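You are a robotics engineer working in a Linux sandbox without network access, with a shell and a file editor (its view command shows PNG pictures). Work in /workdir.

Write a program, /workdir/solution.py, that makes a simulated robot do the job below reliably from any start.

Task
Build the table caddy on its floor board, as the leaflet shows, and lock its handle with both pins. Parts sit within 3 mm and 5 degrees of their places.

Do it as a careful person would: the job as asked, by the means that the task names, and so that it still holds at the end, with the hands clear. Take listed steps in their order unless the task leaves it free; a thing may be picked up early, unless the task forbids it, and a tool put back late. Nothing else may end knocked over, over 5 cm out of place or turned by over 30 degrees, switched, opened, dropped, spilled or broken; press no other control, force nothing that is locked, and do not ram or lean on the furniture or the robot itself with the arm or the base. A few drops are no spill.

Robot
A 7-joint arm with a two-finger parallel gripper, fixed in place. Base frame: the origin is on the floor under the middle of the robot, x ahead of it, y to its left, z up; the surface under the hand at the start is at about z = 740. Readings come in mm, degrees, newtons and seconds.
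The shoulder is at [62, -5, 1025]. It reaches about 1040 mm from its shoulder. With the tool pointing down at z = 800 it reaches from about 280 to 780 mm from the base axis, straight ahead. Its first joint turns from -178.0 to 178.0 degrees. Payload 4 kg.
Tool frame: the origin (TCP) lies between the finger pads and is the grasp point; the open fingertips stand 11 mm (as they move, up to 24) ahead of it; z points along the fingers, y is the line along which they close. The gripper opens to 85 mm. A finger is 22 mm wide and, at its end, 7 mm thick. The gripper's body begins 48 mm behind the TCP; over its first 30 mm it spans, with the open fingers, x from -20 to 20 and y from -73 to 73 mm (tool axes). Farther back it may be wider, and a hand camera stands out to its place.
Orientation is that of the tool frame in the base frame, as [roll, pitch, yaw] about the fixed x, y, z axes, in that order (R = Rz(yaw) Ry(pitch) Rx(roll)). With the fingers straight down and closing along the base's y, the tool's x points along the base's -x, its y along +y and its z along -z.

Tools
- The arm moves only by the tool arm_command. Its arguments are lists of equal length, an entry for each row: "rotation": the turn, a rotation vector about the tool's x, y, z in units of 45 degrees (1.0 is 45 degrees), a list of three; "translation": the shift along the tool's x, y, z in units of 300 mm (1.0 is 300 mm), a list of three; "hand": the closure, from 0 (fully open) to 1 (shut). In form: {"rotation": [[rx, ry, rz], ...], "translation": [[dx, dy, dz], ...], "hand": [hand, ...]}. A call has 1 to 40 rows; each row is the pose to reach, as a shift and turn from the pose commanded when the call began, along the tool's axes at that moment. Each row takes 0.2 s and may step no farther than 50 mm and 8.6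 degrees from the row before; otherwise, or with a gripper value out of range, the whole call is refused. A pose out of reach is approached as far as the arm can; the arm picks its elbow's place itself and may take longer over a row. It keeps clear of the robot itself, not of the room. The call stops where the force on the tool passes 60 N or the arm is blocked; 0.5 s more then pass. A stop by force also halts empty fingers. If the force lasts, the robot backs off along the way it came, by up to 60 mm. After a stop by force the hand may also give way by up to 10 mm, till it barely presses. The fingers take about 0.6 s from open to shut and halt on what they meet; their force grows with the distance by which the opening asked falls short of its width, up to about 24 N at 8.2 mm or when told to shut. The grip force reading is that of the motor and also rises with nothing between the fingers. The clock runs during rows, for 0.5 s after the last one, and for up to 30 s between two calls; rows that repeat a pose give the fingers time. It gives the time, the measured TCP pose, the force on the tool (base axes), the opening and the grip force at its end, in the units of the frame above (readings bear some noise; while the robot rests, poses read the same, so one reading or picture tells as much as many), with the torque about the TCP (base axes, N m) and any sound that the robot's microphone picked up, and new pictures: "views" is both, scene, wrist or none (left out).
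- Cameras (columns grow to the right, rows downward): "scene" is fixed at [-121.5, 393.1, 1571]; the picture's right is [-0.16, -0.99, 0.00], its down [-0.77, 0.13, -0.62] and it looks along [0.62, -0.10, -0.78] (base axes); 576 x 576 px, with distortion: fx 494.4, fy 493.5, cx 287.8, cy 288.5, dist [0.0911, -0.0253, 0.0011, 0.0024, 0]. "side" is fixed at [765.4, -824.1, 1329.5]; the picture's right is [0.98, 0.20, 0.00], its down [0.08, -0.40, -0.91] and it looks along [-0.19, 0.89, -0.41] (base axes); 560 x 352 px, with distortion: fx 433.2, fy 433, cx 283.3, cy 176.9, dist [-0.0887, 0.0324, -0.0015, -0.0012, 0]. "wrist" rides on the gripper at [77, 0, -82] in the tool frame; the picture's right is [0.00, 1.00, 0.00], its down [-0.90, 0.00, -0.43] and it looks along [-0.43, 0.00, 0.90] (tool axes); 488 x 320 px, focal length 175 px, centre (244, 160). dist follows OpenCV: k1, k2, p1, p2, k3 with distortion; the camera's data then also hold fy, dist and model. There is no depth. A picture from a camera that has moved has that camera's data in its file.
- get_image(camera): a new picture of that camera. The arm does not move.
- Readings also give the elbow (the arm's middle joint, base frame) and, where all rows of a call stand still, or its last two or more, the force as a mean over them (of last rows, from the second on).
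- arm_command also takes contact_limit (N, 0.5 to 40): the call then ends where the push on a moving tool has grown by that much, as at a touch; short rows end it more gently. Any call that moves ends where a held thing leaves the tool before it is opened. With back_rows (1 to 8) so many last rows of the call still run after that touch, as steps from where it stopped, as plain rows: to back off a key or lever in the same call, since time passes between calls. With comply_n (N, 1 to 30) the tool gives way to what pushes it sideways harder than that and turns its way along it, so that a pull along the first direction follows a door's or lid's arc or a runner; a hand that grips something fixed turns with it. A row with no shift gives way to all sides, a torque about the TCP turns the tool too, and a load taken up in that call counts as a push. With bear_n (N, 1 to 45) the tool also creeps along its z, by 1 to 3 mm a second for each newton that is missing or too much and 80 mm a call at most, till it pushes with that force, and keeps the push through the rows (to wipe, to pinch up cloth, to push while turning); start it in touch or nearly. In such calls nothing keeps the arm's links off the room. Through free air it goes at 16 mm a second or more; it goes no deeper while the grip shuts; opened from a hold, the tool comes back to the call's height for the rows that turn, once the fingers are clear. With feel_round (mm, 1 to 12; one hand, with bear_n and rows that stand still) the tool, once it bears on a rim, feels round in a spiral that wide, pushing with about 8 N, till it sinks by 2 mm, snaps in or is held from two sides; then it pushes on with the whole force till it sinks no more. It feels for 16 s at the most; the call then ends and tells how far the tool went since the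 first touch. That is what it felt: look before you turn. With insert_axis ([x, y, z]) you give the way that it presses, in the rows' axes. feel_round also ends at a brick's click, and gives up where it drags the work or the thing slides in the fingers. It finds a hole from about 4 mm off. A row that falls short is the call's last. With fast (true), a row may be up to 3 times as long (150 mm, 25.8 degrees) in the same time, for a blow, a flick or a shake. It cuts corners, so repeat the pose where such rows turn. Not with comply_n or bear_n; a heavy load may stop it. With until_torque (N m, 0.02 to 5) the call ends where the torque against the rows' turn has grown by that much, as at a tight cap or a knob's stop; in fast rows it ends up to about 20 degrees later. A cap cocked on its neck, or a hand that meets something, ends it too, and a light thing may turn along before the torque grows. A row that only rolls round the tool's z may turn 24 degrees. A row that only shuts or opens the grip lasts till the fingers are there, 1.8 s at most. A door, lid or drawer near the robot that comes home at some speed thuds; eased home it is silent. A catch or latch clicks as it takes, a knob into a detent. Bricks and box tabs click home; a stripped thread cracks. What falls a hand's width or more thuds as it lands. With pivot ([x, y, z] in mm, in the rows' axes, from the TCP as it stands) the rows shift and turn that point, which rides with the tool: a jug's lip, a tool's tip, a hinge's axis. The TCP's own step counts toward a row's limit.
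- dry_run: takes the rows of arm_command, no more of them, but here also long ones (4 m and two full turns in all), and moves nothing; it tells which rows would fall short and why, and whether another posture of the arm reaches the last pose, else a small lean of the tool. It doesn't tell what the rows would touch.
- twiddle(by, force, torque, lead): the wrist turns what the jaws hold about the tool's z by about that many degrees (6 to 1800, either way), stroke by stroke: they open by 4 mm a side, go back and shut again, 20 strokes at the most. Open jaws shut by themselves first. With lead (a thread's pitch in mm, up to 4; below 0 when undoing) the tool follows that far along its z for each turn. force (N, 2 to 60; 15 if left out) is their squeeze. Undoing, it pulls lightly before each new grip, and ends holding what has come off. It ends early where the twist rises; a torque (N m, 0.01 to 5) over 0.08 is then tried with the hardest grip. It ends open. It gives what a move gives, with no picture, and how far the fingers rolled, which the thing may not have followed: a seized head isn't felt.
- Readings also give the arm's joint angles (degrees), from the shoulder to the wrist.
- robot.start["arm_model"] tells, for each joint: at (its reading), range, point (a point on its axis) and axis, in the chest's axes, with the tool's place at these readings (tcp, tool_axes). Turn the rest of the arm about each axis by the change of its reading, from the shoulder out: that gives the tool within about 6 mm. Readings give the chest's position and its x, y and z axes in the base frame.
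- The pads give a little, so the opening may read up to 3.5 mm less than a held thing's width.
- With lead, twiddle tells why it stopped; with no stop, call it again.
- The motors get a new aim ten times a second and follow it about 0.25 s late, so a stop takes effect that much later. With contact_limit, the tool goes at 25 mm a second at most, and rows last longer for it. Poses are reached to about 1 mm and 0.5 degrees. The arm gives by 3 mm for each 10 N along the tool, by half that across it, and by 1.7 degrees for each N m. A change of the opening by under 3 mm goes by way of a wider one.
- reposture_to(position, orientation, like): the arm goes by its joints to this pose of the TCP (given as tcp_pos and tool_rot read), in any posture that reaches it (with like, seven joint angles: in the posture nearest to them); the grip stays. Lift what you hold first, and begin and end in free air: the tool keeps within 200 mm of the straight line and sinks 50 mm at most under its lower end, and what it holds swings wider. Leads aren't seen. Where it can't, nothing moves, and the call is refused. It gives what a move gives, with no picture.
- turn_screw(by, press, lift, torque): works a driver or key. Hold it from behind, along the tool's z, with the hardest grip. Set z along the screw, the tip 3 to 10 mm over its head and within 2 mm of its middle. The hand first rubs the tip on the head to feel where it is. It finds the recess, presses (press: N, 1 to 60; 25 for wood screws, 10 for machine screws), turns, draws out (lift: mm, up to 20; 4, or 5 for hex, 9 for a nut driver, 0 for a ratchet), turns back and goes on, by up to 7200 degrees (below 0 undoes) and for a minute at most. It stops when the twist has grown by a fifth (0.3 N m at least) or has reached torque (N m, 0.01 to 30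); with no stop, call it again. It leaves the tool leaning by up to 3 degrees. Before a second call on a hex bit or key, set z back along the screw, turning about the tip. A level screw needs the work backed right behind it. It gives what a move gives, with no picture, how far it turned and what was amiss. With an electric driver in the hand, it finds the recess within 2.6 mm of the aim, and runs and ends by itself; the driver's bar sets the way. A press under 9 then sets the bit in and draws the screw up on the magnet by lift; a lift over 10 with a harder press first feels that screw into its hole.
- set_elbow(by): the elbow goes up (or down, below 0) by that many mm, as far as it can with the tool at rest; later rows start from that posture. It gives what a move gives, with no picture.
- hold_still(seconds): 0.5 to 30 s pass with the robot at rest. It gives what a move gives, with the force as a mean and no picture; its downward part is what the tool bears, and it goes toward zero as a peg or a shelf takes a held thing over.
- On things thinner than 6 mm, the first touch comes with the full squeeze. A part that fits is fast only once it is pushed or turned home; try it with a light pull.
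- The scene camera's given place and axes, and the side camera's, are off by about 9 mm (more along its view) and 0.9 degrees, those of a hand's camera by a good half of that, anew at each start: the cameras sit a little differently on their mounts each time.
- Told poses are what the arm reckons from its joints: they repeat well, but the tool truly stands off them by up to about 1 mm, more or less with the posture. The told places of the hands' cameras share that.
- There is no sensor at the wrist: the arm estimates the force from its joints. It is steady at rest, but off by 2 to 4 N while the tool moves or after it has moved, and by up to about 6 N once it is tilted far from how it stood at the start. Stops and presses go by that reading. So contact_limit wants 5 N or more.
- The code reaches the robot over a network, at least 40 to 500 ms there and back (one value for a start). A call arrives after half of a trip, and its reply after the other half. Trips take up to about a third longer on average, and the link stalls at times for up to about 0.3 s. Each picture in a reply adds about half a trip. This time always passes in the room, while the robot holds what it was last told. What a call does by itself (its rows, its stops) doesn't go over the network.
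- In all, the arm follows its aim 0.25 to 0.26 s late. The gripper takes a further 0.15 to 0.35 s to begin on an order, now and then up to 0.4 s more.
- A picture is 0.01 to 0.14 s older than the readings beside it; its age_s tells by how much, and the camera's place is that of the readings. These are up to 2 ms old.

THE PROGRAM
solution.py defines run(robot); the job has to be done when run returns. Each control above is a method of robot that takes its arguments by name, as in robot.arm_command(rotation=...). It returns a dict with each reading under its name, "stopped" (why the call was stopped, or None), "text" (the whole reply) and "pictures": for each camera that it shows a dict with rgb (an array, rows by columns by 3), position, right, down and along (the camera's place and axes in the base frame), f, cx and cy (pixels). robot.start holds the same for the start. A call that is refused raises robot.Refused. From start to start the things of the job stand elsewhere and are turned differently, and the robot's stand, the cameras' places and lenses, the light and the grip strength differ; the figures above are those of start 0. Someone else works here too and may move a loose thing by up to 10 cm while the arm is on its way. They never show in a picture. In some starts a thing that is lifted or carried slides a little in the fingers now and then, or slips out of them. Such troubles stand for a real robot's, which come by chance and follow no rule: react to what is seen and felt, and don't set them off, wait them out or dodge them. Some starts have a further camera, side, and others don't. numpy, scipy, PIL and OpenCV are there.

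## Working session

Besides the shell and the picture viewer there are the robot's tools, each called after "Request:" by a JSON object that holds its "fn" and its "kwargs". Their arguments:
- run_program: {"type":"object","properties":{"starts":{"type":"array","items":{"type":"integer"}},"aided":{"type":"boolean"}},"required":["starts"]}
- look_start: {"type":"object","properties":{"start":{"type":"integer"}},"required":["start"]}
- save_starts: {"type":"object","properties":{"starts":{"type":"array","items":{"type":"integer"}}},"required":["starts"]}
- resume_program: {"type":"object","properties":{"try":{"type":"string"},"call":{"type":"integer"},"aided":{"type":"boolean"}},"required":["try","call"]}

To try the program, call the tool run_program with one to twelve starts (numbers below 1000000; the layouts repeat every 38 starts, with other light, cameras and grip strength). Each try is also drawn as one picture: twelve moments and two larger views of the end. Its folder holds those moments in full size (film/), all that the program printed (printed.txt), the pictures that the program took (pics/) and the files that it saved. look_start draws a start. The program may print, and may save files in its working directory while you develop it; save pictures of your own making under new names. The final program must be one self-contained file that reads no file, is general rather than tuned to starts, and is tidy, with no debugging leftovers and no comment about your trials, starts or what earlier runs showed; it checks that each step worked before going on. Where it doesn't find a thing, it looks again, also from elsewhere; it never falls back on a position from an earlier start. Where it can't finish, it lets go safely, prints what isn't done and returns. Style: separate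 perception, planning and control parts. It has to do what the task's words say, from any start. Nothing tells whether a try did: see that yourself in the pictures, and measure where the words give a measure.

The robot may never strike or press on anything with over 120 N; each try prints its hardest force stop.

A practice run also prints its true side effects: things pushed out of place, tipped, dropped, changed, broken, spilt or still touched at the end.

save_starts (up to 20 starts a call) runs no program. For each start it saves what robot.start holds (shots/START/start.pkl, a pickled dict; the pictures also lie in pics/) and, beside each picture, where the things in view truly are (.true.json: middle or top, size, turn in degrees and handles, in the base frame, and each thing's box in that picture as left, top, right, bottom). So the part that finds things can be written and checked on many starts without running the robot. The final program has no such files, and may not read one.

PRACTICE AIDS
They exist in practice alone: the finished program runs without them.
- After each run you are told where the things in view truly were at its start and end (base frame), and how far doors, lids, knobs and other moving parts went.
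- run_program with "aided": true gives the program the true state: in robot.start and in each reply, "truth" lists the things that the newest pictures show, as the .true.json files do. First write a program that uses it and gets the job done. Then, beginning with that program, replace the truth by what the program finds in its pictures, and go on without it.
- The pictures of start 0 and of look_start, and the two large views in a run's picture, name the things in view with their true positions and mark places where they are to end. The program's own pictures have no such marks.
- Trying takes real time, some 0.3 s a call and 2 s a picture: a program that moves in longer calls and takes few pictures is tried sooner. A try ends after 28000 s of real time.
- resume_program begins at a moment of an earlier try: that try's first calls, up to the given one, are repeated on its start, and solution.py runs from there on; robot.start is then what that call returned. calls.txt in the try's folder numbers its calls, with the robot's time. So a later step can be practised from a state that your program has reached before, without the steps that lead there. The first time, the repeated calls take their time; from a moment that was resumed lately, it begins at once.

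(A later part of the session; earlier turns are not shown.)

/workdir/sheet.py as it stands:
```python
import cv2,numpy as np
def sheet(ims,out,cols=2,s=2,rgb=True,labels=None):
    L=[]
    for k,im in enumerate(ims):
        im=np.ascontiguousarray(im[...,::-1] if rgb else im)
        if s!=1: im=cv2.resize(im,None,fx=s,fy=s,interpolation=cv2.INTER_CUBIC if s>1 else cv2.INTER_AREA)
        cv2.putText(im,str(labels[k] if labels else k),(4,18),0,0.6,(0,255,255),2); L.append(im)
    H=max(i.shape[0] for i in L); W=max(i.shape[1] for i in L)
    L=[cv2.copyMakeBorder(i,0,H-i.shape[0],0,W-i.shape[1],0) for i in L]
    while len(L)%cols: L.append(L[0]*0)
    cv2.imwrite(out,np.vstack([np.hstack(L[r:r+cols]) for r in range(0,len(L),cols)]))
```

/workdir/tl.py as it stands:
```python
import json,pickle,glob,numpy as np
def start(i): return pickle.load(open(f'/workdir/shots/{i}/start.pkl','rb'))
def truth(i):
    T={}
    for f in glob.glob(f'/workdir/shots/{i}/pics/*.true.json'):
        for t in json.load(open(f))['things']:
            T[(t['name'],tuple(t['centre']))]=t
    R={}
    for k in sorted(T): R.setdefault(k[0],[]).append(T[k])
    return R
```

View /workdir/v/a.png

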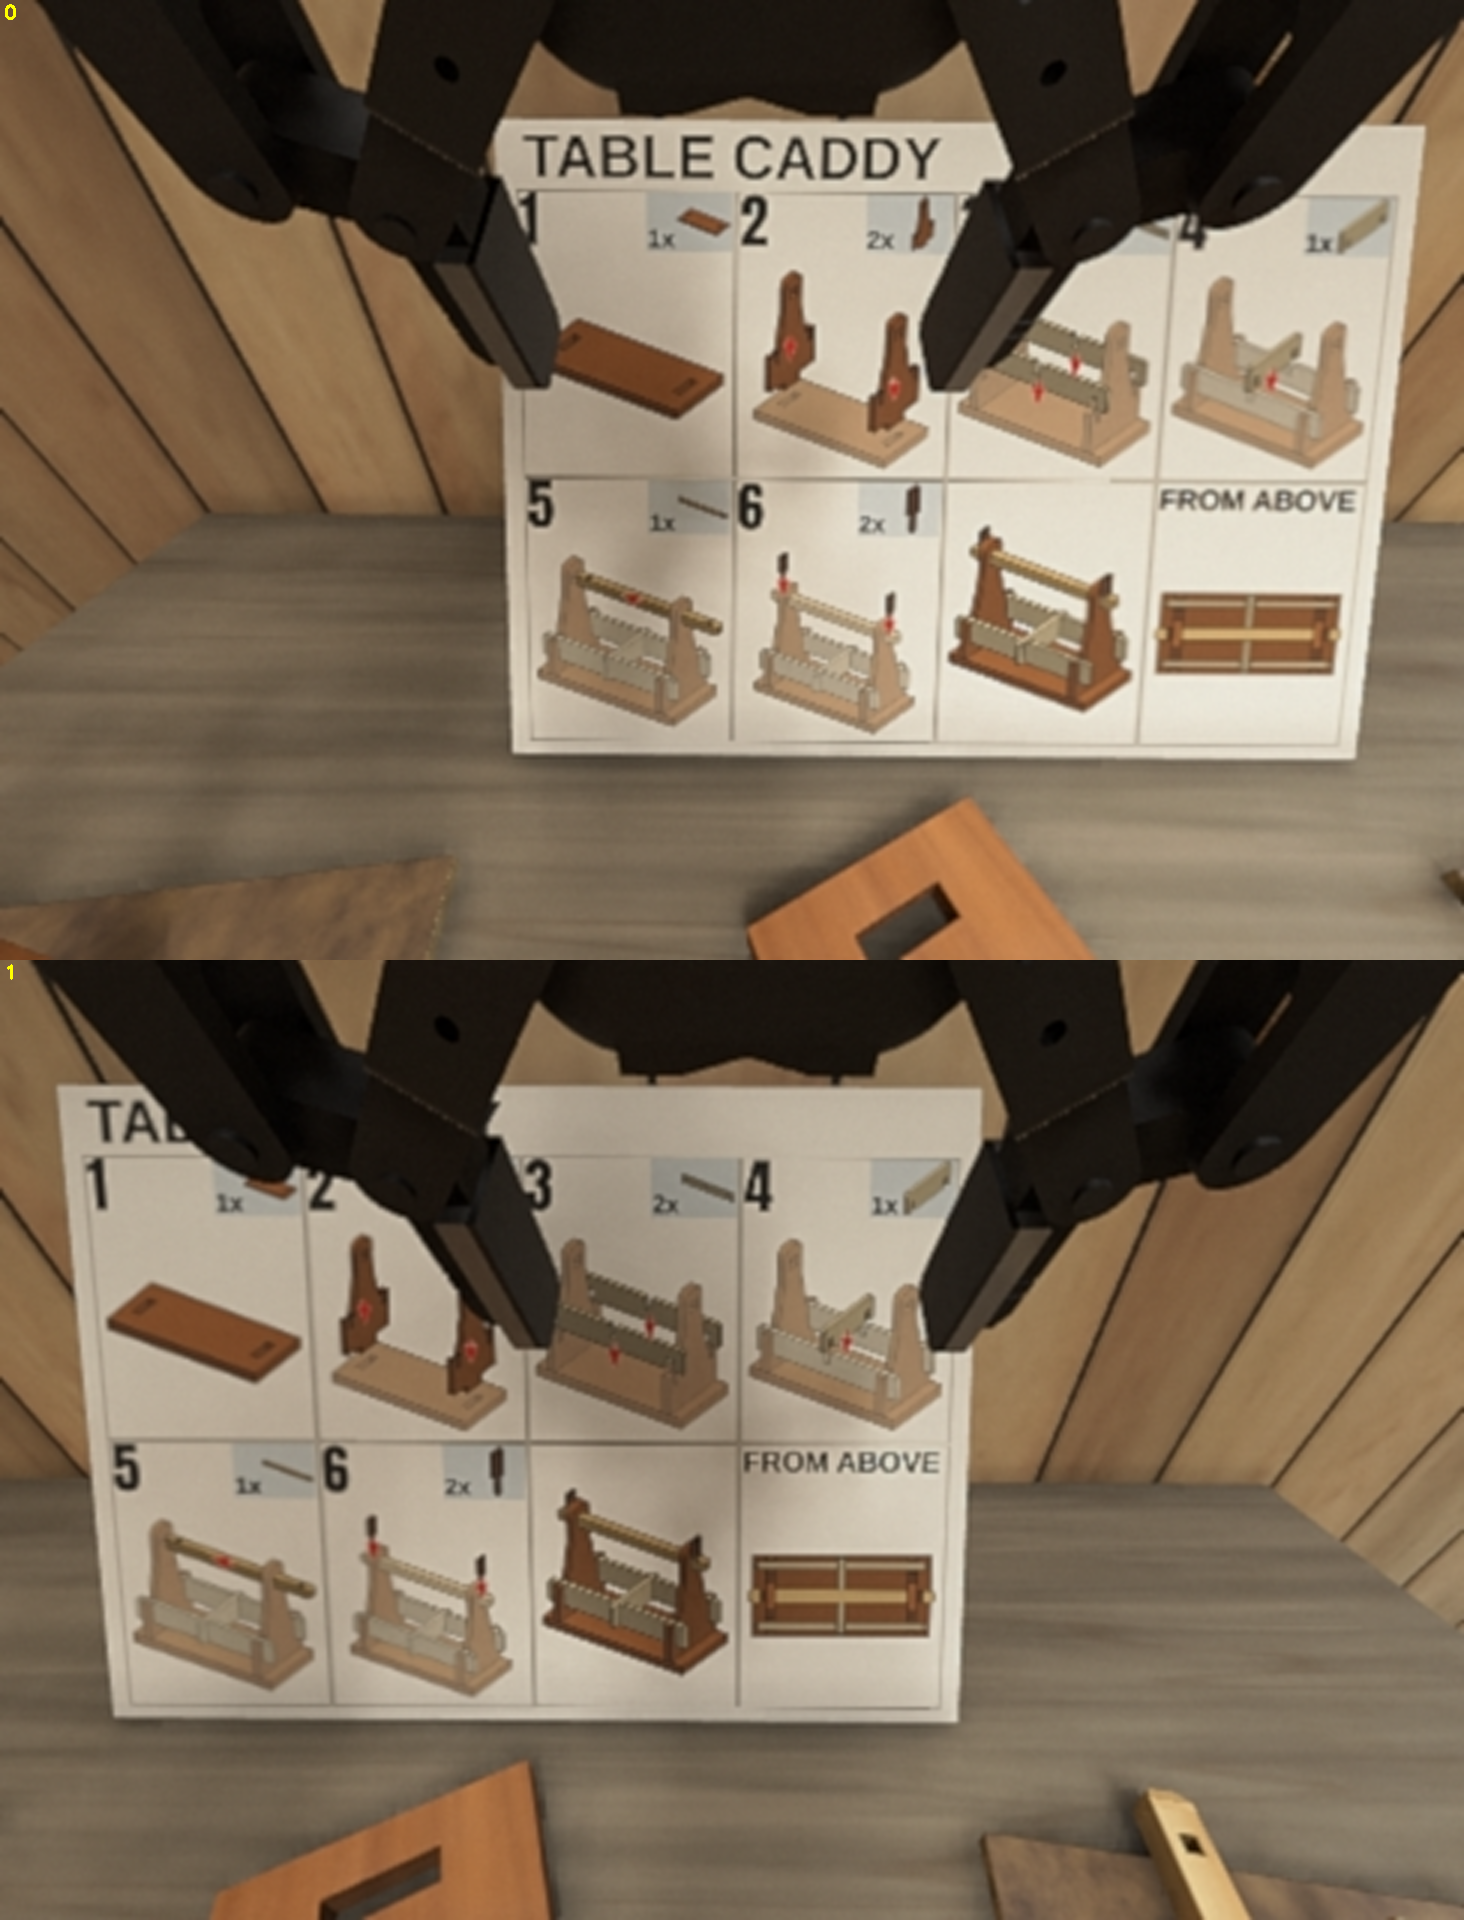

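View /workdir/v/b.png

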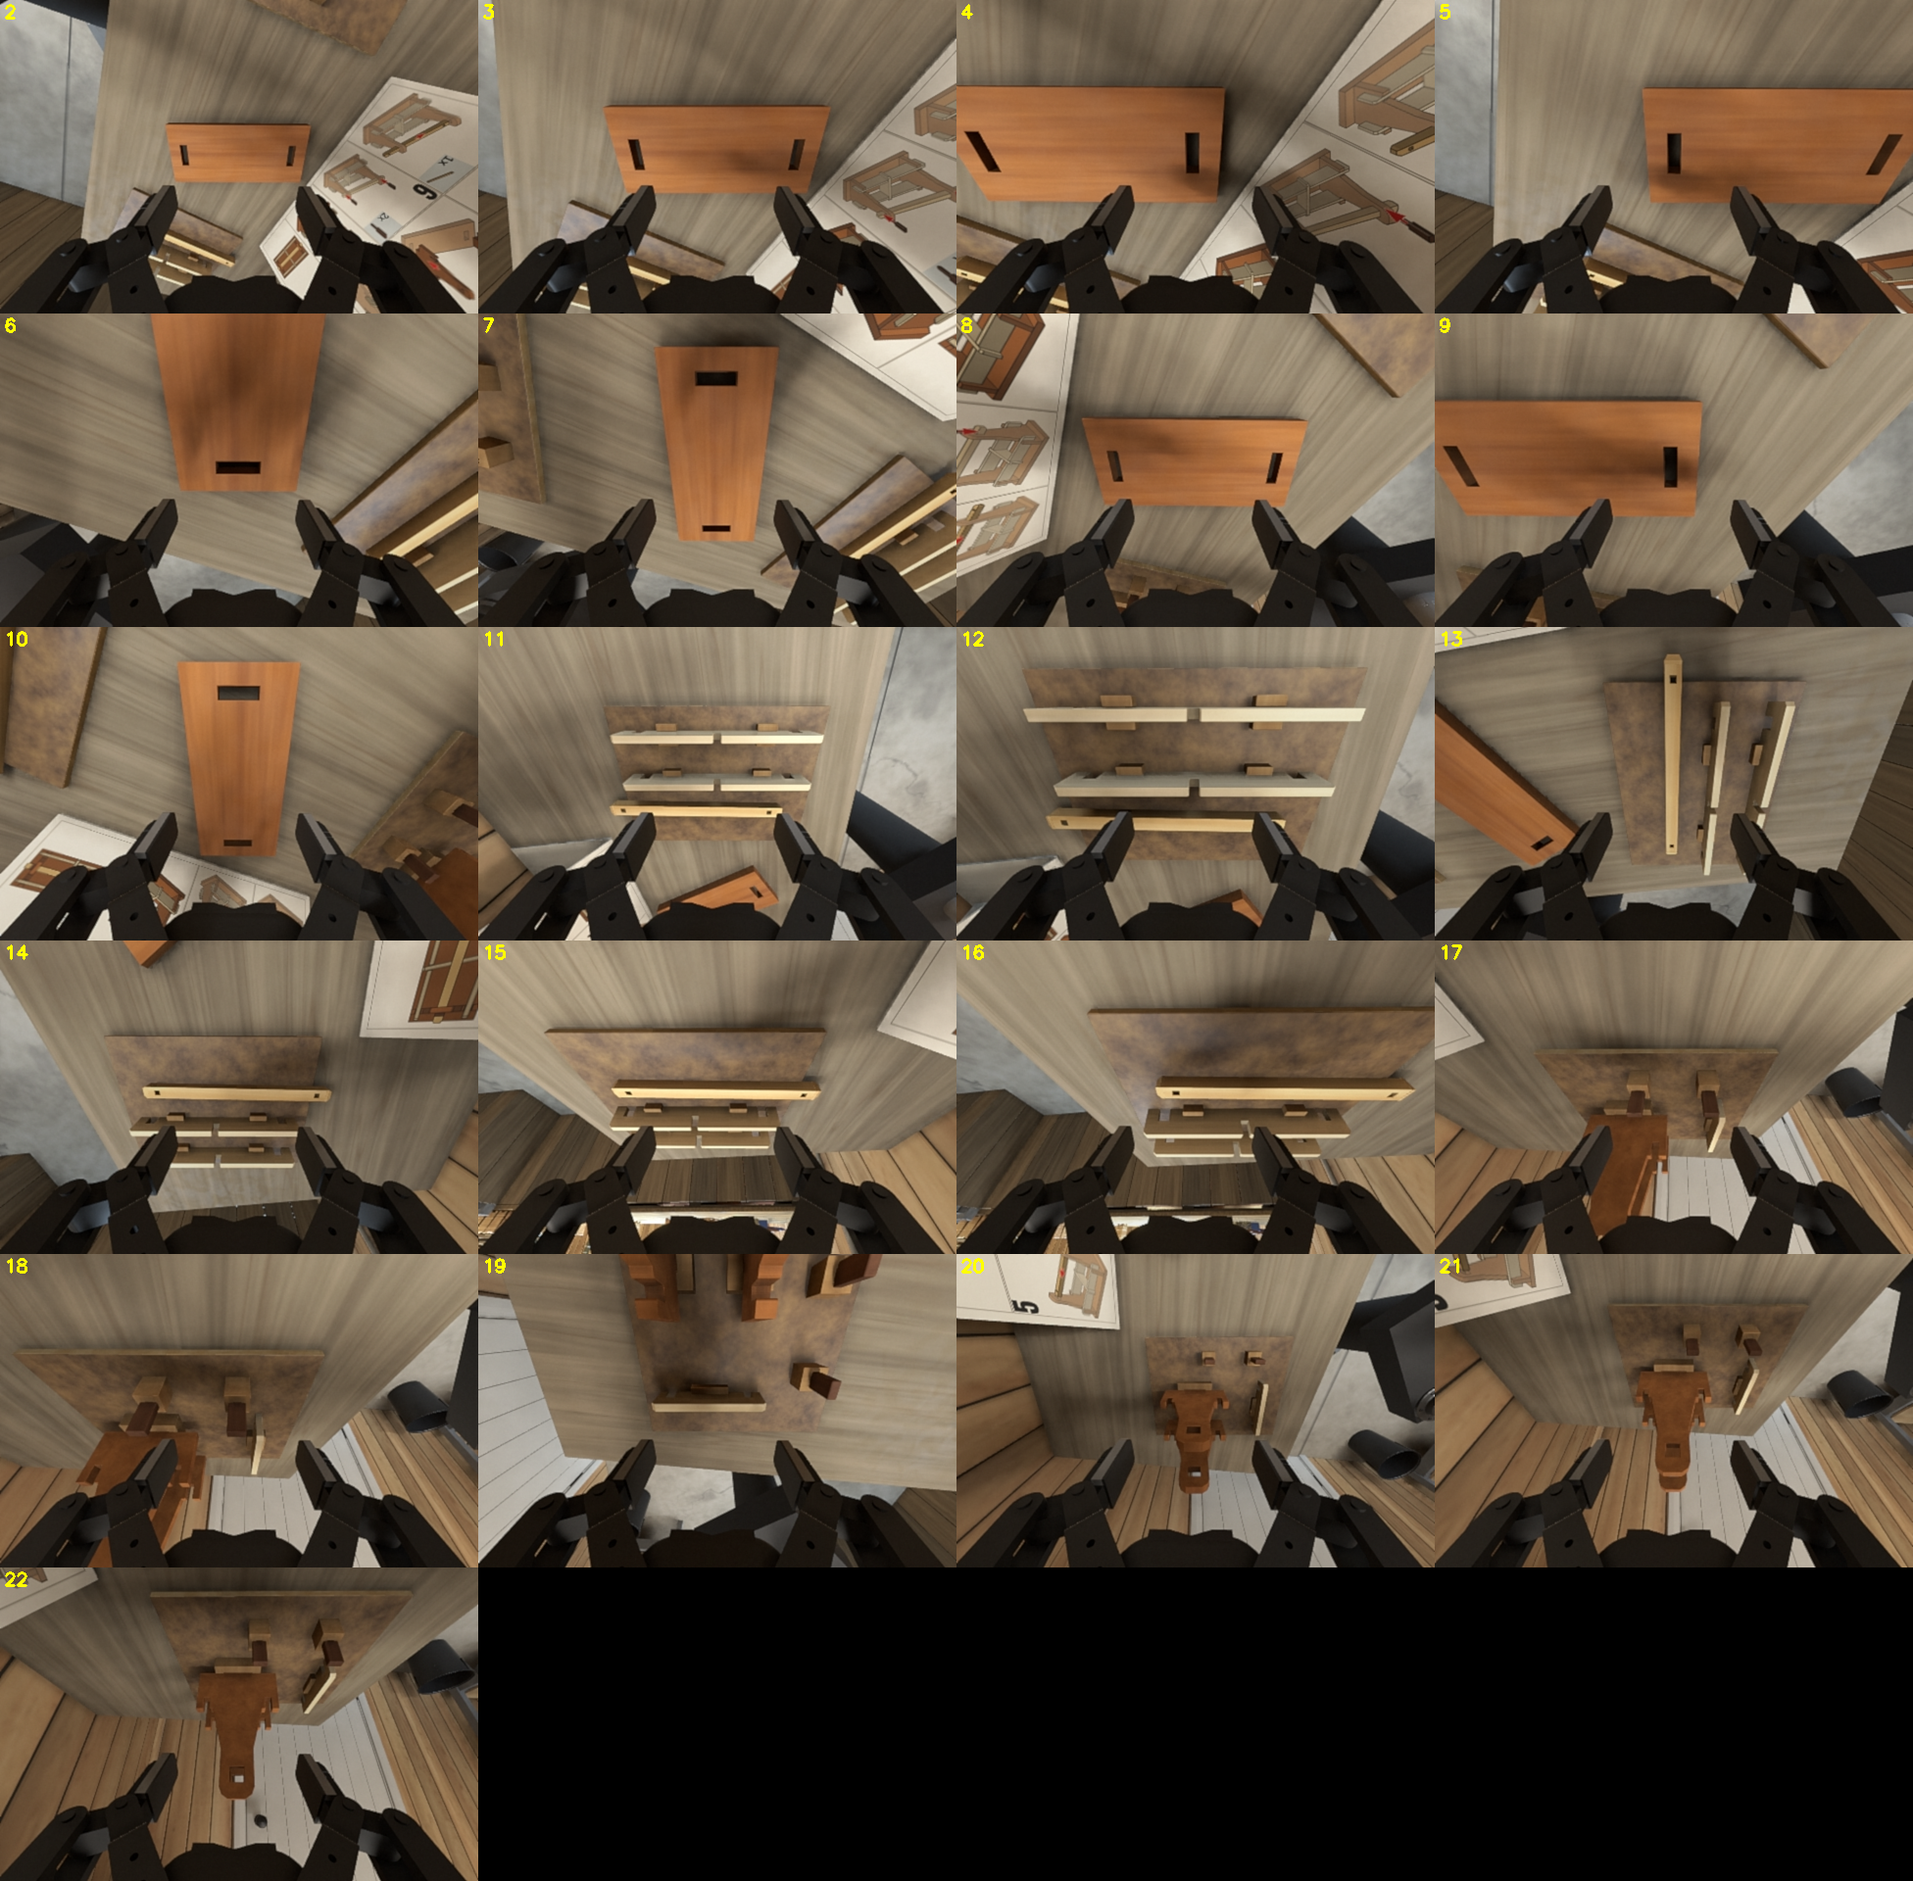

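```bash
cd /workdir; python3 - <<'E'
from tl import *
# kit layout in the frame of the pins / rails
for i in range(0,38,3):
    T=truth(i)
    e=T['end board']; a=np.radians(T['short divider'][0]['yaw']); c=np.mean([t['centre'][:2] for t in e],0)
    R=np.array([[np.cos(a),np.sin(a)],[-np.sin(a),np.cos(a)]])
    print(i,[ (t['name'][:3],(R@(np.array(t['centre'][:2])-c)).round().tolist()) for n in ('end board','locking pin','short divider','parts board') for t in T.get(n,[]) if t['size'][2]!=21], np.linalg.norm(np.subtract(*[t['centre'] for t in T['side rail']])).round())
for i in (19,26,37,22,34,21): print(i,truth(i)['handle bar'][0],[t['centre'] for t in truth(i)['side rail']])
print(start(24)['pictures']['scene'])
E
cat > solution.py <<'E'
import numpy as np, pickle, os, time
from scipy.spatial.transform import Rotation as Rot
def pose(r): return np.array(r['tcp_pos']), Rot.from_euler('xyz',r['tool_rot'],degrees=True).as_matrix()
def down(yaw,pitch=0,roll=0):
    c,s=np.cos(np.radians(yaw)),np.sin(np.radians(yaw))
    return np.array([[c,s,0],[s,-c,0],[0,0,-1.]]).T@Rot.from_euler('yx',[pitch,roll],degrees=True).as_matrix()
def run(robot):
    st={'r':robot.start}; log=[]
    def move(p,R,hand=0,views='none',tag='',step=30,**k):
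        p0,R0=pose(st['r']); d=R0.T@(np.array(p)-p0); w=Rot.from_matrix(R0.T@R).as_rotvec(degrees=True)
        n=min(40,int(max(np.linalg.norm(d)/step,np.linalg.norm(w)/5.5))+2)
        u=np.arange(1,n+1)/n; u=0.5*u+0.5*(u*u*(3-2*u))
        r=robot.arm_command(rotation=(u[:,None]*w/45).tolist(),translation=(u[:,None]*d/300).tolist(),hand=[hand]*n,views=views,**k)
        st['r']=r; p1,R1=pose(r)
        print(tag,np.round(p,1),'err',np.round(p1-p,1),np.round(Rot.from_matrix(R1@R.T).as_rotvec(degrees=True),2),r['stopped'],r['force'],r['width'],r['grip_force'],r.get('sound'))
        if views!='none': r['tag']=tag; log.append(r)
        return r
    def grip(h,views='none',tag=''):
        r=robot.arm_command(rotation=[[0,0,0]],translation=[[0,0,0]],hand=[h],views=views); st['r']=r
        print('grip',h,r['width'],r['grip_force'],r['force'],r['tcp_pos'],r['time'])
        if views!='none': r['tag']=tag; log.append(r)
    T={}
    for t in robot.start['truth']: T.setdefault(t['name'],[]).append(t)
    cam=robot.start['pictures']['scene']; az=np.degrees(np.arctan2(cam['along'][1],cam['along'][0])); el=np.degrees(np.arcsin(-cam['along'][2]))
    def show(h,off,tag,d=330):
        c=cam['position']+cam['along']*d
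        move([450,200,1100],down(az-90),h)
        R=np.array([cam['right'],-cam['along'],np.cross(cam['right'],-cam['along'])]).T
        if R[2,2]>0: R=R@np.diag([1,-1,-1])
        move(c-R[:,2]*off,R,h,'both',tag+' face')
        R2=R@Rot.from_euler('z',-90,degrees=True).as_matrix()
        move(c-R[:,2]*off,R2,h,'scene',tag+' edge')
        move([450,200,1100],down(az-90),h)
    show(0,-70,'open',380)
    for h in (0.2,0.4,0.5,0.6,0.7,0.8,0.9,1.0): grip(h,'wrist',f'h{h}')
    show(1,-70,'shut',380)
    for name,z,off,yaw_add in (('end board',910,65,0),('locking pin',812,30,0),('short divider',790,20,0),('side rail',790,20,0),('handle bar',774,15,0)):
        t=min(T[name],key=lambda t:np.hypot(*t['centre'][:2])); x,y,_=t['centre']; yaw=t['yaw']+yaw_add
        if name=='locking pin': yaw+=90
        a=np.degrees(np.arctan2(y,x-60)); yaw=a+(yaw-a+90)%180-90
        R=down(yaw)
        move([x,y,1020],R,0.55); move([x,y,z+45],R,0.55,'wrist',name+' pre',step=20); move([x,y,z],R,0.55,step=8); move([x,y,z],R,0.55,'wrist',name+' at')
        grip(1,'wrist',name+' gripped')
        move([x,y,z+40],R,1,'wrist',name+' lifted',step=6); move([x,y,1100 if z>900 else 1020],R,1,step=20)
        show(1,off,name,{'locking pin':200,'short divider':220}.get(name,330))
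        move([x,y,1100 if z>900 else 1020],R,1); move([x,y,z+40],R,1,step=20); move([x,y,z+40],R,1); move([x,y,z],R,1,step=4,contact_limit=8)
        grip(0.55); move([x,y,1020],R,0.55,step=20)
    pickle.dump(log,open('log.pkl','wb'))
E
```

```text
0 [('end', [-33.0, -0.0]), ('end', [33.0, 0.0]), ('loc', [98.0, -104.0]), ('loc', [98.0, -24.0]), ('sho', [-2.0, -131.0]), ('par', [28.0, -45.0])] 58.0
3 [('end', [-33.0, 0.0]), ('end', [33.0, -0.0]), ('loc', [97.0, -105.0]), ('loc', [98.0, -25.0]), ('sho', [-3.0, -130.0]), ('par', [28.0, -45.0])] 59.0
6 [('end', [-32.0, -0.0]), ('end', [32.0, 0.0]), ('loc', [97.0, -106.0]), ('loc', [97.0, -26.0]), ('sho', [-4.0, -130.0]), ('par', [26.0, -46.0])] 59.0
9 [('end', [-32.0, 0.0]), ('end', [32.0, -0.0]), ('loc', [97.0, -105.0]), ('loc', [97.0, -26.0]), ('sho', [-3.0, -130.0]), ('par', [28.0, -45.0])] 57.0
12 [('end', [-33.0, 1.0]), ('end', [33.0, -1.0]), ('loc', [97.0, -106.0]), ('loc', [97.0, -25.0]), ('sho', [-4.0, -130.0]), ('par', [28.0, -45.0])] 58.0
15 [('end', [-32.0, 0.0]), ('end', [32.0, -0.0]), ('loc', [96.0, -105.0]), ('loc', [97.0, -26.0]), ('sho', [-4.0, -130.0]), ('par', [27.0, -45.0])] 58.0
18 [('end', [-33.0, -0.0]), ('end', [33.0, 0.0]), ('loc', [98.0, -105.0]), ('loc', [97.0, -25.0]), ('sho', [-2.0, -131.0]), ('par', [28.0, -45.0])] 58.0
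21 [('end', [-33.0, -0.0]), ('end', [33.0, 0.0]), ('loc', [98.0, -104.0]), ('loc', [98.0, -25.0]), ('sho', [-2.0, -130.0])] 58.0
24 [('end', [-33.0, -0.0]), ('end', [33.0, 0.0]), ('loc', [98.0, -105.0]), ('loc', [98.0, -25.0]), ('sho', [-2.0, -130.0]), ('par', [28.0, -45.0])] 58.0
27 [('end', [-33.0, 0.0]), ('end', [33.0, -0.0]), ('loc', [98.0, -105.0]), ('loc', [97.0, -25.0]), ('sho', [-2.0, -130.0])] 58.0
30 [('end', [-32.0, -1.0]), ('end', [32.0, 1.0]), ('loc', [98.0, -104.0]), ('loc', [98.0, -24.0]), ('sho', [-2.0, -129.0])] 58.0
33 [('end', [-33.0, 0.0]), ('end', [33.0, -0.0]), ('loc', [98.0, -105.0]), ('loc', [98.0, -25.0]), ('sho', [-3.0, -130.0])] 58.0
36 [('end', [-32.0, -0.0]), ('end', [32.0, 0.0]), ('loc', [98.0, -105.0]), ('loc', [98.0, -25.0]), ('sho', [-2.0, -130.0])] 57.0
19 {'name': 'handle bar', 'centre': [723.0, 232.0, 757.0], 'size': [250.0, 16.0, 16.0], 'yaw': -145.0, 'tilt': 0, 'foot_top_z': [749.0, 765.0], 'box': [376, 373, 516, 457]} [[658.0, 220.0, 767.0], [691.0, 172.0, 767.0]]
26 {'name': 'handle bar', 'centre': [748.0, -3.0, 748.0], 'size': [250.0, 16.0, 16.0], 'yaw': -140.0, 'tilt': 90, 'foot_top_z': [740.0, 756.0], 'box': [320, 175, 420, 215]} [[638.0, 53.0, 767.0], [679.0, 12.0, 767.0]]
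37 {'name': 'handle bar', 'centre': [740.0, 196.0, 748.0], 'size': [250.0, 16.0, 16.0], 'yaw': 45.0, 'tilt': 0, 'foot_top_z': [740.0, 756.0], 'box': [310, 165, 365, 183]} [[648.0, 281.0, 767.0], [689.0, 240.0, 767.0]]
22 {'name': 'handle bar', 'centre': [630.0, 163.0, 748.0], 'size': [250.0, 16.0, 16.0], 'yaw': -136.0, 'tilt': 0, 'foot_top_z': [740.0, 756.0], 'box': [362, 231, 440, 278]} [[579.0, 295.0, 767.0], [619.0, 252.0, 767.0]]
34 {'name': 'handle bar', 'centre': [780.0, 113.0, 748.0], 'size': [250.0, 16.0, 16.0], 'yaw': -156.0, 'tilt': 0, 'foot_top_z': [740.0, 756.0], 'box': [372, 217, 424, 266]} [[588.0, 227.0, 767.0], [618.0, 177.0, 767.0]]
21 {'name': 'handle bar', 'centre': [647.0, 21.0, 748.0], 'size': [250.0, 16.0, 16.0], 'yaw': -130.0, 'tilt': 0, 'foot_top_z': [740.0, 756.0], 'box': [362, 378, 459, 490]} [[578.0, 139.0, 767.0], [619.0, 98.0, 767.0]]
{'position': array([ 566. , -302.3, 1440.5]), 'right': array([0.9914, 0.1309, 0.    ]), 'down': array([ 0.0899, -0.6811, -0.7266]), 'along': array([-0.0951,  0.7204, -0.687 ]), 'f': 625.0, 'cx': 287.8, 'cy': 288.5, 'fy': 623.8, 'dist': array([ 0.0911, -0.0253,  0.0011,  0.0024,  0.    ]), 'model': 'radial', 'age_s': 0.122, 'rgb': array([[[204, 180, 160],
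        [207, 182, 162],
        [206, 181, 160],
        ...,
        [150, 103,  67],
        [152, 105,  71],
        [154, 106,  73]],

       [[205, 181, 160],
        [206, 181, 160],
        [207, 181, 161],
        ...,
        [152, 106,  70],
        [154, 106,  72],
        [153, 106,  71]],

       [[207, 183, 163],
        [207, 183, 162],
        [206, 181, 161],
        ...,
        [152, 106,  70],
        [153, 106,  71],
        [153, 106,  71]],

       ...,

       [[ 34,  29,  28],
        [ 32,  28,  26],
        [ 33,  31,  26],
        ...,
        [ 58,  40,  24],
        [ 66,  48,  32],
        [ 75,  58,  40]],

       [[ 34,  30,  27],
        [ 34,  30,  27],
        [ 33,  31,  25],
        ...,
        [ 63,  45,  29],
        [ 72,  54,  37],
        [ 78,  62,  44]],

       [[ 34,  31,  27],
        [ 33,  30,  27],
        [ 32,  30,  25],
        ...,
        [ 66,  48,  32],
        [ 72,  55,  37],
        [ 70,  54,  36]]], shape=(576, 576, 3), dtype=uint8)}
```

Request:
{"fn": "run_program", "kwargs": {"starts": [24], "aided": true}}

```text
start 24: the program ran to its end; ended at 284 s after 101 calls; force stops 0; side effects: none; picture: runs/004_start24/film.png
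truly, at the start (base frame, mm): caddy floor middle [427.0, 460.0, 748.0], turned 42.0 degrees; end board middle [195.0, 652.0, 845.0], turned 43.0 degrees; side rail middle [666.0, 195.0, 767.0], turned 32.0 degrees; end board middle [240.0, 605.0, 845.0], turned 43.0 degrees; side rail middle [697.0, 146.0, 767.0], turned 32.0 degrees; short divider middle [121.0, 541.0, 767.0], turned -47.0 degrees; handle bar middle [545.0, 278.0, 756.0], turned -112.0 degrees; locking pin middle [208.0, 485.0, 779.0], turned -47.0 degrees; locking pin middle [266.0, 540.0, 779.0], turned -47.0 degrees; parts board middle [204.0, 577.0, 757.0], turned -47.0 degrees
truly, at the end (base frame, mm): caddy floor middle [427.0, 460.0, 748.0], turned 42.0 degrees; end board middle [195.0, 651.0, 845.0], turned 43.0 degrees; side rail middle [667.0, 195.0, 767.0], turned 32.0 degrees; end board middle [113.0, 484.0, 797.0], turned -137.0 degrees; side rail middle [697.0, 146.0, 767.0], turned 32.0 degrees; short divider middle [120.0, 540.0, 767.0], turned -48.0 degrees; handle bar middle [539.0, 278.0, 755.0], turned -110.0 degrees; locking pin middle [208.0, 485.0, 779.0], turned -47.0 degrees; locking pin middle [266.0, 540.0, 779.0], turned -47.0 degrees; parts board middle [659.0, 208.0, 750.0], turned -58.0 degrees; caddy leaflet middle [649.0, 616.0, 873.0], turned -44.0 degrees
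, -0.3, -2.4] 8.0 27.0 None
 [666. 195. 830.] err [-0.3  0.9 -0.2] [-0.11  0.17 -0.2 ] None [-0.5, -0.7, 0.4] 8.0 26.8 None
 [666. 195. 830.] err [0.  0.1 0.6] [ 0.04 -0.45  0.3 ] None [0.5, 0.4, -1.3] 8.0 27.3 None
 [666. 195. 790.] err [ 0.4 -0.4  6.8] [ 0.22  0.02 -0.1 ] stopped in row 12: the force on the tool changed by as much as was asked; the commanded pose now lies on the row's line, as far along as the tool got [-1.1, -0.6, 0.8] 8.0 26.9 None
grip 0.55 38.4 0.0 [-1.1, -0.6, 0.3] [666.5, 194.6, 796.7] 234.4
 [ 666.  195. 1020.] err [-0.3 -0.3  0.2] [-0.16  0.25 -0.1 ] None [-0.6, 0.7, -1.4] 38.4 0.1 None
 [ 545.  278. 1020.] err [-0.4  0.6 -0.6] [ 0.24 -0.21 -0.  ] None [1.1, 0.0, 0.5] 38.4 0.0 None
handle bar pre [545. 278. 819.] err [ 0.4 -0.9  0.5] [-0.19  0.08 -0.1 ] None [0.7, 0.1, 0.8] 38.4 0.2 None
 [545. 278. 774.] err [-0.4 -0.1  0. ] [-0.19  0.08 -0.1 ] None [0.2, -1.1, -0.3] 38.4 0.0 None
handle bar at [545. 278. 774.] err [0.6 1.  0.1] [0.3 0.2 0.5] None [0.6, -1.3, -0.7] 38.4 0.0 None
grip 1 16.0 26.4 [1.6, -1.3, -0.3] [545.2, 278.4, 774.2] 248.3
handle bar lifted [545. 278. 814.] err [ 0.1 -0.2 -0.2] [0.04 0.09 0.  ] None [1.0, -0.1, -2.2] 16.0 26.7 None
 [ 545.  278. 1020.] err [-0.8  0.4  0.4] [0.04 0.09 0.  ] None [-0.6, -0.1, -3.7] 16.0 26.5 None
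 [ 450  200 1100] err [-0.6  0.5 -0.9] [-0.34 -0.45 -0.02] None [0.0, -0.9, -1.0] 16.0 27.0 None
handle bar face [ 533.3  -54.4 1224.7] err [-0.8 -0.9 -0.7] [ 0.34  0.45 -0.12] None [0.5, -0.7, -1.4] 16.0 26.7 None
handle bar edge [ 533.3  -54.4 1224.7] err [0.5 0.1 0. ] [ 0.04 -0.36  0.02] None [-3.5, -0.3, -1.0] 16.0 26.6 None
 [ 450  200 1100] err [-0.2  0.1 -1.1] [-0.11  0.09 -0.02] None [-0.8, -0.7, -0.7] 16.0 27.3 None
 [ 545.  278. 1020.] err [ 0.8 -0.5  0.2] [-0.22 -0.02 -0.2 ] None [0.3, 0.3, -1.2] 16.0 27.0 None
 [545. 278. 814.] err [-1.2  0.9 89.1] [-0.24  0.21 -0.3 ] stopped in row 8: the held thing left the tool; the commanded pose is now the measured one [-0.2, 1.1, -1.9] 0.0 20.0 None
 [545. 278. 814.] err [1.1 0.1 1.9] [-0.19  0.08 -0.3 ] None [-1.4, 1.0, -0.2] 0.0 20.3 None
 [545. 278. 774.] err [ 0.1 -0.2 14.1] [ 0.33 -0.24  0.2 ] stopped in row 10: the force on the tool changed by as much as was asked; the commanded pose now lies on the row's line, as far along as the tool got [-0.8, -0.1, 0.1] 0.0 16.5 None
grip 0.55 38.1 0.0 [-0.6, 0.3, -0.8] [545.1, 277.8, 788.0] 280.9
 [ 545.  278. 1020.] err [0.9 0.9 0.2] [-0.13 -0.06  0.2 ] None [-0.1, -0.1, -3.2] 38.1 0.1 None
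```

```bash
cd /workdir; grep -v "^ \[" runs/004_start24/printed.txt | cut -c1-230 | head -70; grep stopped runs/004_start24/printed.txt | cut -c1-150
```

```text
open face [ 536.2  -76.2 1128.6] err [-0.2 -1.  -1.8] [0.29 0.04 0.18] None [0.1, -0.4, -1.2] 85.1 0.1 None
open edge [ 536.2  -76.2 1128.6] err [0.1 0.6 0.1] [-0.3  -0.04 -0.12] None [-1.7, -0.6, -0.3] 85.1 0.2 None
grip 0.2 67.8 0.1 [-1.2, -0.6, -0.6] [450.3, 200.4, 1101.2] 20.6
grip 0.4 51.2 0.2 [-1.4, -1.2, -0.9] [450.3, 200.4, 1101.2] 22.0
grip 0.5 41.9 0.1 [-1.3, -1.0, -0.8] [450.3, 200.4, 1101.2] 23.4
grip 0.6 33.9 0.1 [-1.2, -1.1, -0.9] [450.3, 200.4, 1101.2] 24.8
grip 0.7 25.3 0.0 [-1.0, -0.8, -1.0] [450.3, 200.4, 1101.2] 26.2
grip 0.8 17.3 0.1 [-1.1, -1.1, -1.0] [450.3, 200.4, 1101.2] 27.4
grip 0.9 8.3 0.1 [-1.1, -0.4, -0.8] [450.3, 200.4, 1101.2] 28.6
grip 1.0 0.0 20.1 [-1.0, -0.6, -0.9] [450.3, 200.4, 1101.2] 29.8
shut face [ 536.2  -76.2 1128.6] err [-1.  -0.6  0.3] [-0.02  0.1   0.08] None [-2.0, -0.8, -0.8] 0.0 19.9 None
shut edge [ 536.2  -76.2 1128.6] err [0.2 0.7 0.5] [-0.26 -0.4  -0.48] None [-2.0, 0.7, -0.2] 0.0 19.5 None
end board pre [240. 605. 955.] err [0.5 0.1 0.3] [ 0.35 -0.08  0.1 ] None [0.5, 0.5, 0.7] 38.1 0.0 None
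end board at [240. 605. 910.] err [0.8 0.2 0.6] [-0.07 -0.07  0.2 ] None [-0.4, -0.6, -1.3] 38.1 0.0 None
grip 1 12.2 26.6 [-0.3, -0.9, -1.1] [240.6, 605.1, 910.3] 53.9
end board lifted [240. 605. 950.] err [-0.1 -0.2  0.4] [-0.06  0.21 -0.1 ] None [-0.1, 0.5, -4.2] 12.2 26.7 None
end board face [ 528.8  -20.3 1261. ] err [ 0.4  1.2 -0. ] [-0.13  0.18 -0.02] None [-1.9, -0.4, -1.7] 12.2 27.0 None
end board edge [ 528.8  -20.3 1261. ] err [-0.9  0.1  0.5] [-0.17 -0.31 -0.15] None [-2.7, -1.6, -1.7] 12.2 26.5 None
grip 0.55 38.7 0.0 [1.0, -0.5, -0.4] [239.5, 605.1, 929.8] 87.4
locking pin pre [208. 485. 857.] err [-0.2 -0.1 -0.6] [0.  0.  0.4] None [1.1, 0.8, 0.1] 38.7 0.1 None
locking pin at [208. 485. 812.] err [-0.1 -0.2  0. ] [-0.14  0.01 -0.1 ] None [0.2, -1.3, -0.4] 38.4 0.1 None
grip 1 7.7 26.8 [0.4, -1.0, -0.3] [207.9, 484.8, 811.9] 98.9
locking pin lifted [208. 485. 852.] err [-0.2  0.4  0.5] [-0.07 -0.07 -0.1 ] None [-0.2, -0.2, -2.1] 7.7 26.4 None
locking pin face [ 544.3 -137.8 1324.9] err [-1.2  0.1  1.2] [ 0.02 -0.2  -0.02] None [-2.2, 0.7, -2.5] 7.7 26.5 None
locking pin edge [ 544.3 -137.8 1324.9] err [-0.3 -0.3  0.2] [-0.2  -0.03 -0.12] None [-0.6, -0.5, -0.5] 7.7 26.8 None
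grip 0.55 38.4 0.1 [0.3, 0.8, 0.5] [208.8, 484.8, 814.4] 133.2
short divider pre [121. 541. 835.] err [1.  0.3 0.1] [0.07 0.07 0.2 ] None [-0.6, 0.7, 0.8] 38.4 0.0 None
short divider at [121. 541. 790.] err [1.1 1.7 3.8] [ 0.14 -0.    0.1 ] None [-1.0, 2.8, 10.9] 38.4 0.0 None
grip 1 8.3 26.8 [-1.3, -0.1, 12.7] [120.1, 541.5, 793.8] 148.5
short divider lifted [121. 541. 830.] err [ 0.2 -1.7 -7.9] [0.01 0.42 0.1 ] None [0.6, -0.8, -3.3] 8.0 27.4 None
short divider face [ 543.3 -130.2 1303.9] err [ 1.1 -0.2 -1.1] [ 0.28  0.14 -0.02] None [-2.7, 0.1, -3.4] 8.0 26.4 None
short divider edge [ 543.3 -130.2 1303.9] err [-0.1 -0.   0.1] [-0.01 -0.   -0.02] None [-1.1, -0.8, -1.5] 8.0 26.5 None
grip 0.55 38.1 0.0 [0.0, -0.5, -1.1] [120.4, 540.9, 794.2] 186.9
side rail pre [666. 195. 835.] err [-0.3 -0.4 -0.2] [ 0.14 -0.03 -0.1 ] None [-0.6, 0.2, 0.5] 38.1 0.0 None
side rail at [666. 195. 790.] err [-0.1  0.4  0.9] [ 0.17  0.11 -0.1 ] None [-1.8, 0.4, -1.5] 38.1 0.1 None
grip 1 8.0 27.0 [-0.3, 0.1, -1.4] [666.0, 195.4, 790.8] 203.3
side rail lifted [666. 195. 830.] err [ 0.  -0.4  0.1] [ 0.14 -0.03 -0.2 ] None [-0.2, -0.5, -2.0] 8.0 26.7 None
side rail face [ 532.8  -50.9 1228.3] err [-0.2 -0.4  0.8] [ 0.01 -0.1  -0.12] None [0.2, -0.5, -0.6] 8.0 27.0 None
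side rail edge [ 532.8  -50.9 1228.3] err [-0.  -0.2 -0.2] [ 0.03 -0.29 -0.25] None [-0.1, -1.0, -1.0] 8.0 26.6 None
grip 0.55 38.4 0.0 [-1.1, -0.6, 0.3] [666.5, 194.6, 796.7] 234.4
handle bar pre [545. 278. 819.] err [ 0.4 -0.9  0.5] [-0.19  0.08 -0.1 ] None [0.7, 0.1, 0.8] 38.4 0.2 None
handle bar at [545. 278. 774.] err [0.6 1.  0.1] [0.3 0.2 0.5] None [0.6, -1.3, -0.7] 38.4 0.0 None
grip 1 16.0 26.4 [1.6, -1.3, -0.3] [545.2, 278.4, 774.2] 248.3
handle bar lifted [545. 278. 814.] err [ 0.1 -0.2 -0.2] [0.04 0.09 0.  ] None [1.0, -0.1, -2.2] 16.0 26.7 None
handle bar face [ 533.3  -54.4 1224.7] err [-0.8 -0.9 -0.7] [ 0.34  0.45 -0.12] None [0.5, -0.7, -1.4] 16.0 26.7 None
handle bar edge [ 533.3  -54.4 1224.7] err [0.5 0.1 0. ] [ 0.04 -0.36  0.02] None [-3.5, -0.3, -1.0] 16.0 26.6 None
grip 0.55 38.1 0.0 [-0.6, 0.3, -0.8] [545.1, 277.8, 788.0] 280.9
 [240. 605. 910.] err [-0.5  0.  19.8] [-0.14  0.01 -0.1 ] stopped in row 9: the force on the tool changed by as much as was asked; the commanded pose
 [666. 195. 790.] err [ 0.4 -0.4  6.8] [ 0.22  0.02 -0.1 ] stopped in row 12: the force on the tool changed by as much as was asked; the commanded pos
 [545. 278. 814.] err [-1.2  0.9 89.1] [-0.24  0.21 -0.3 ] stopped in row 8: the held thing left the tool; the commanded pose is now the measured one 
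 [545. 278. 774.] err [ 0.1 -0.2 14.1] [ 0.33 -0.24  0.2 ] stopped in row 10: the force on the tool changed by as much as was asked; the commanded pos
```

View /workdir/runs/004_start24/film.png

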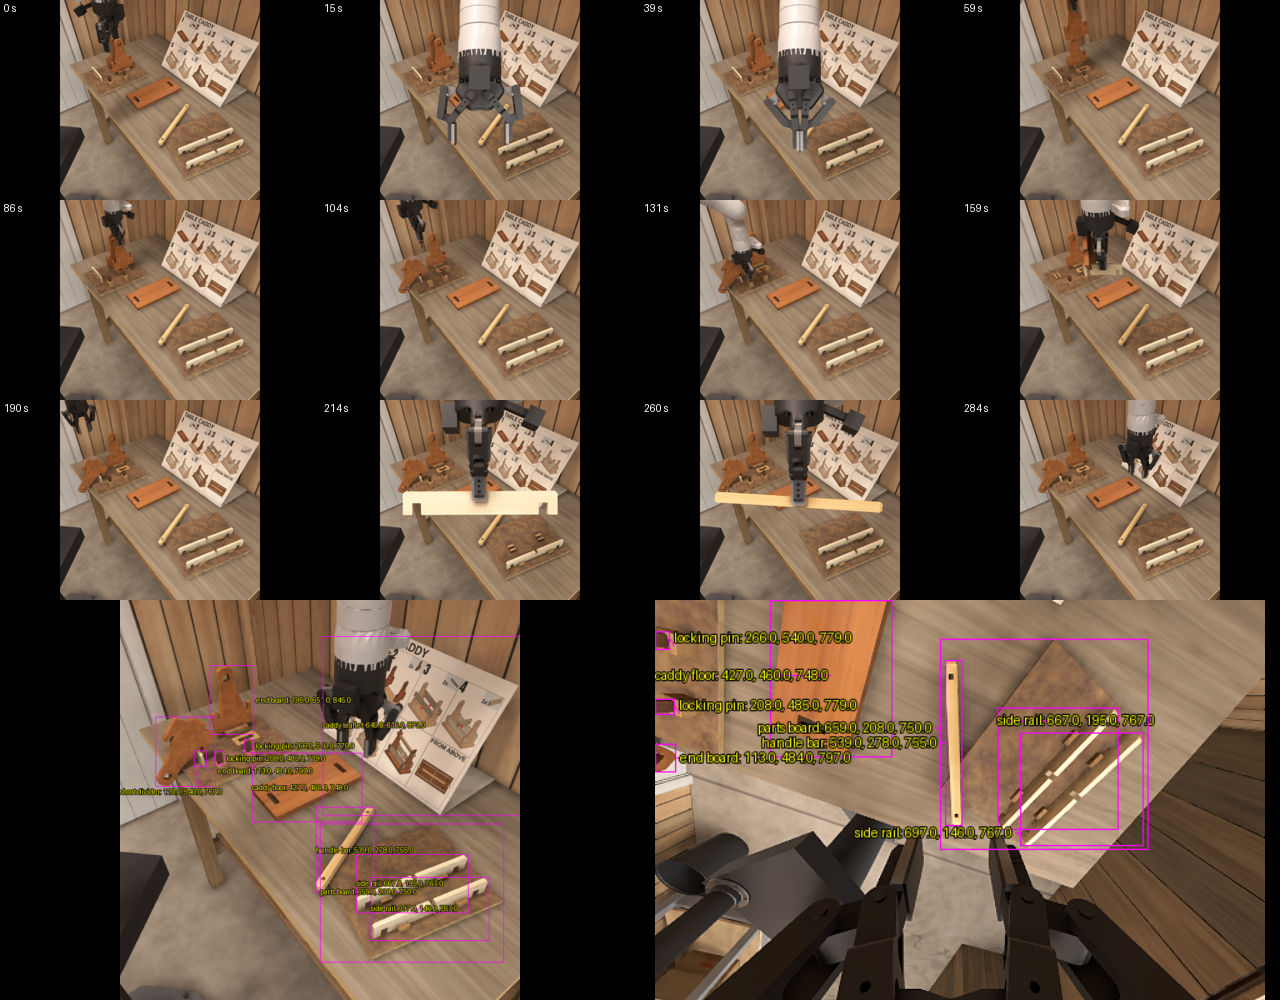

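```bash
cd /workdir; python3 - <<'E'
import pickle
from sheet import *
L=pickle.load(open('runs/004_start24/log.pkl','rb'))
S=[l for l in L if 'scene' in l['pictures']]
sheet([l['pictures']['scene']['rgb'] for l in S[:12]],'v/a.png',4,0.8,labels=[l['tag'] for l in S])
S=[l for l in L if 'wrist' in l['pictures'] and any(k in l['tag'] for k in ('lifted','face','gripped')) and l['tag'][:4] not in ('open','shut')]
sheet([l['pictures']['wrist']['rgb'][20:,124:364] for l in S],'v/b.png',6,1.2,labels=[l['tag'] for l in S])
E
```

```text
(no output)
```

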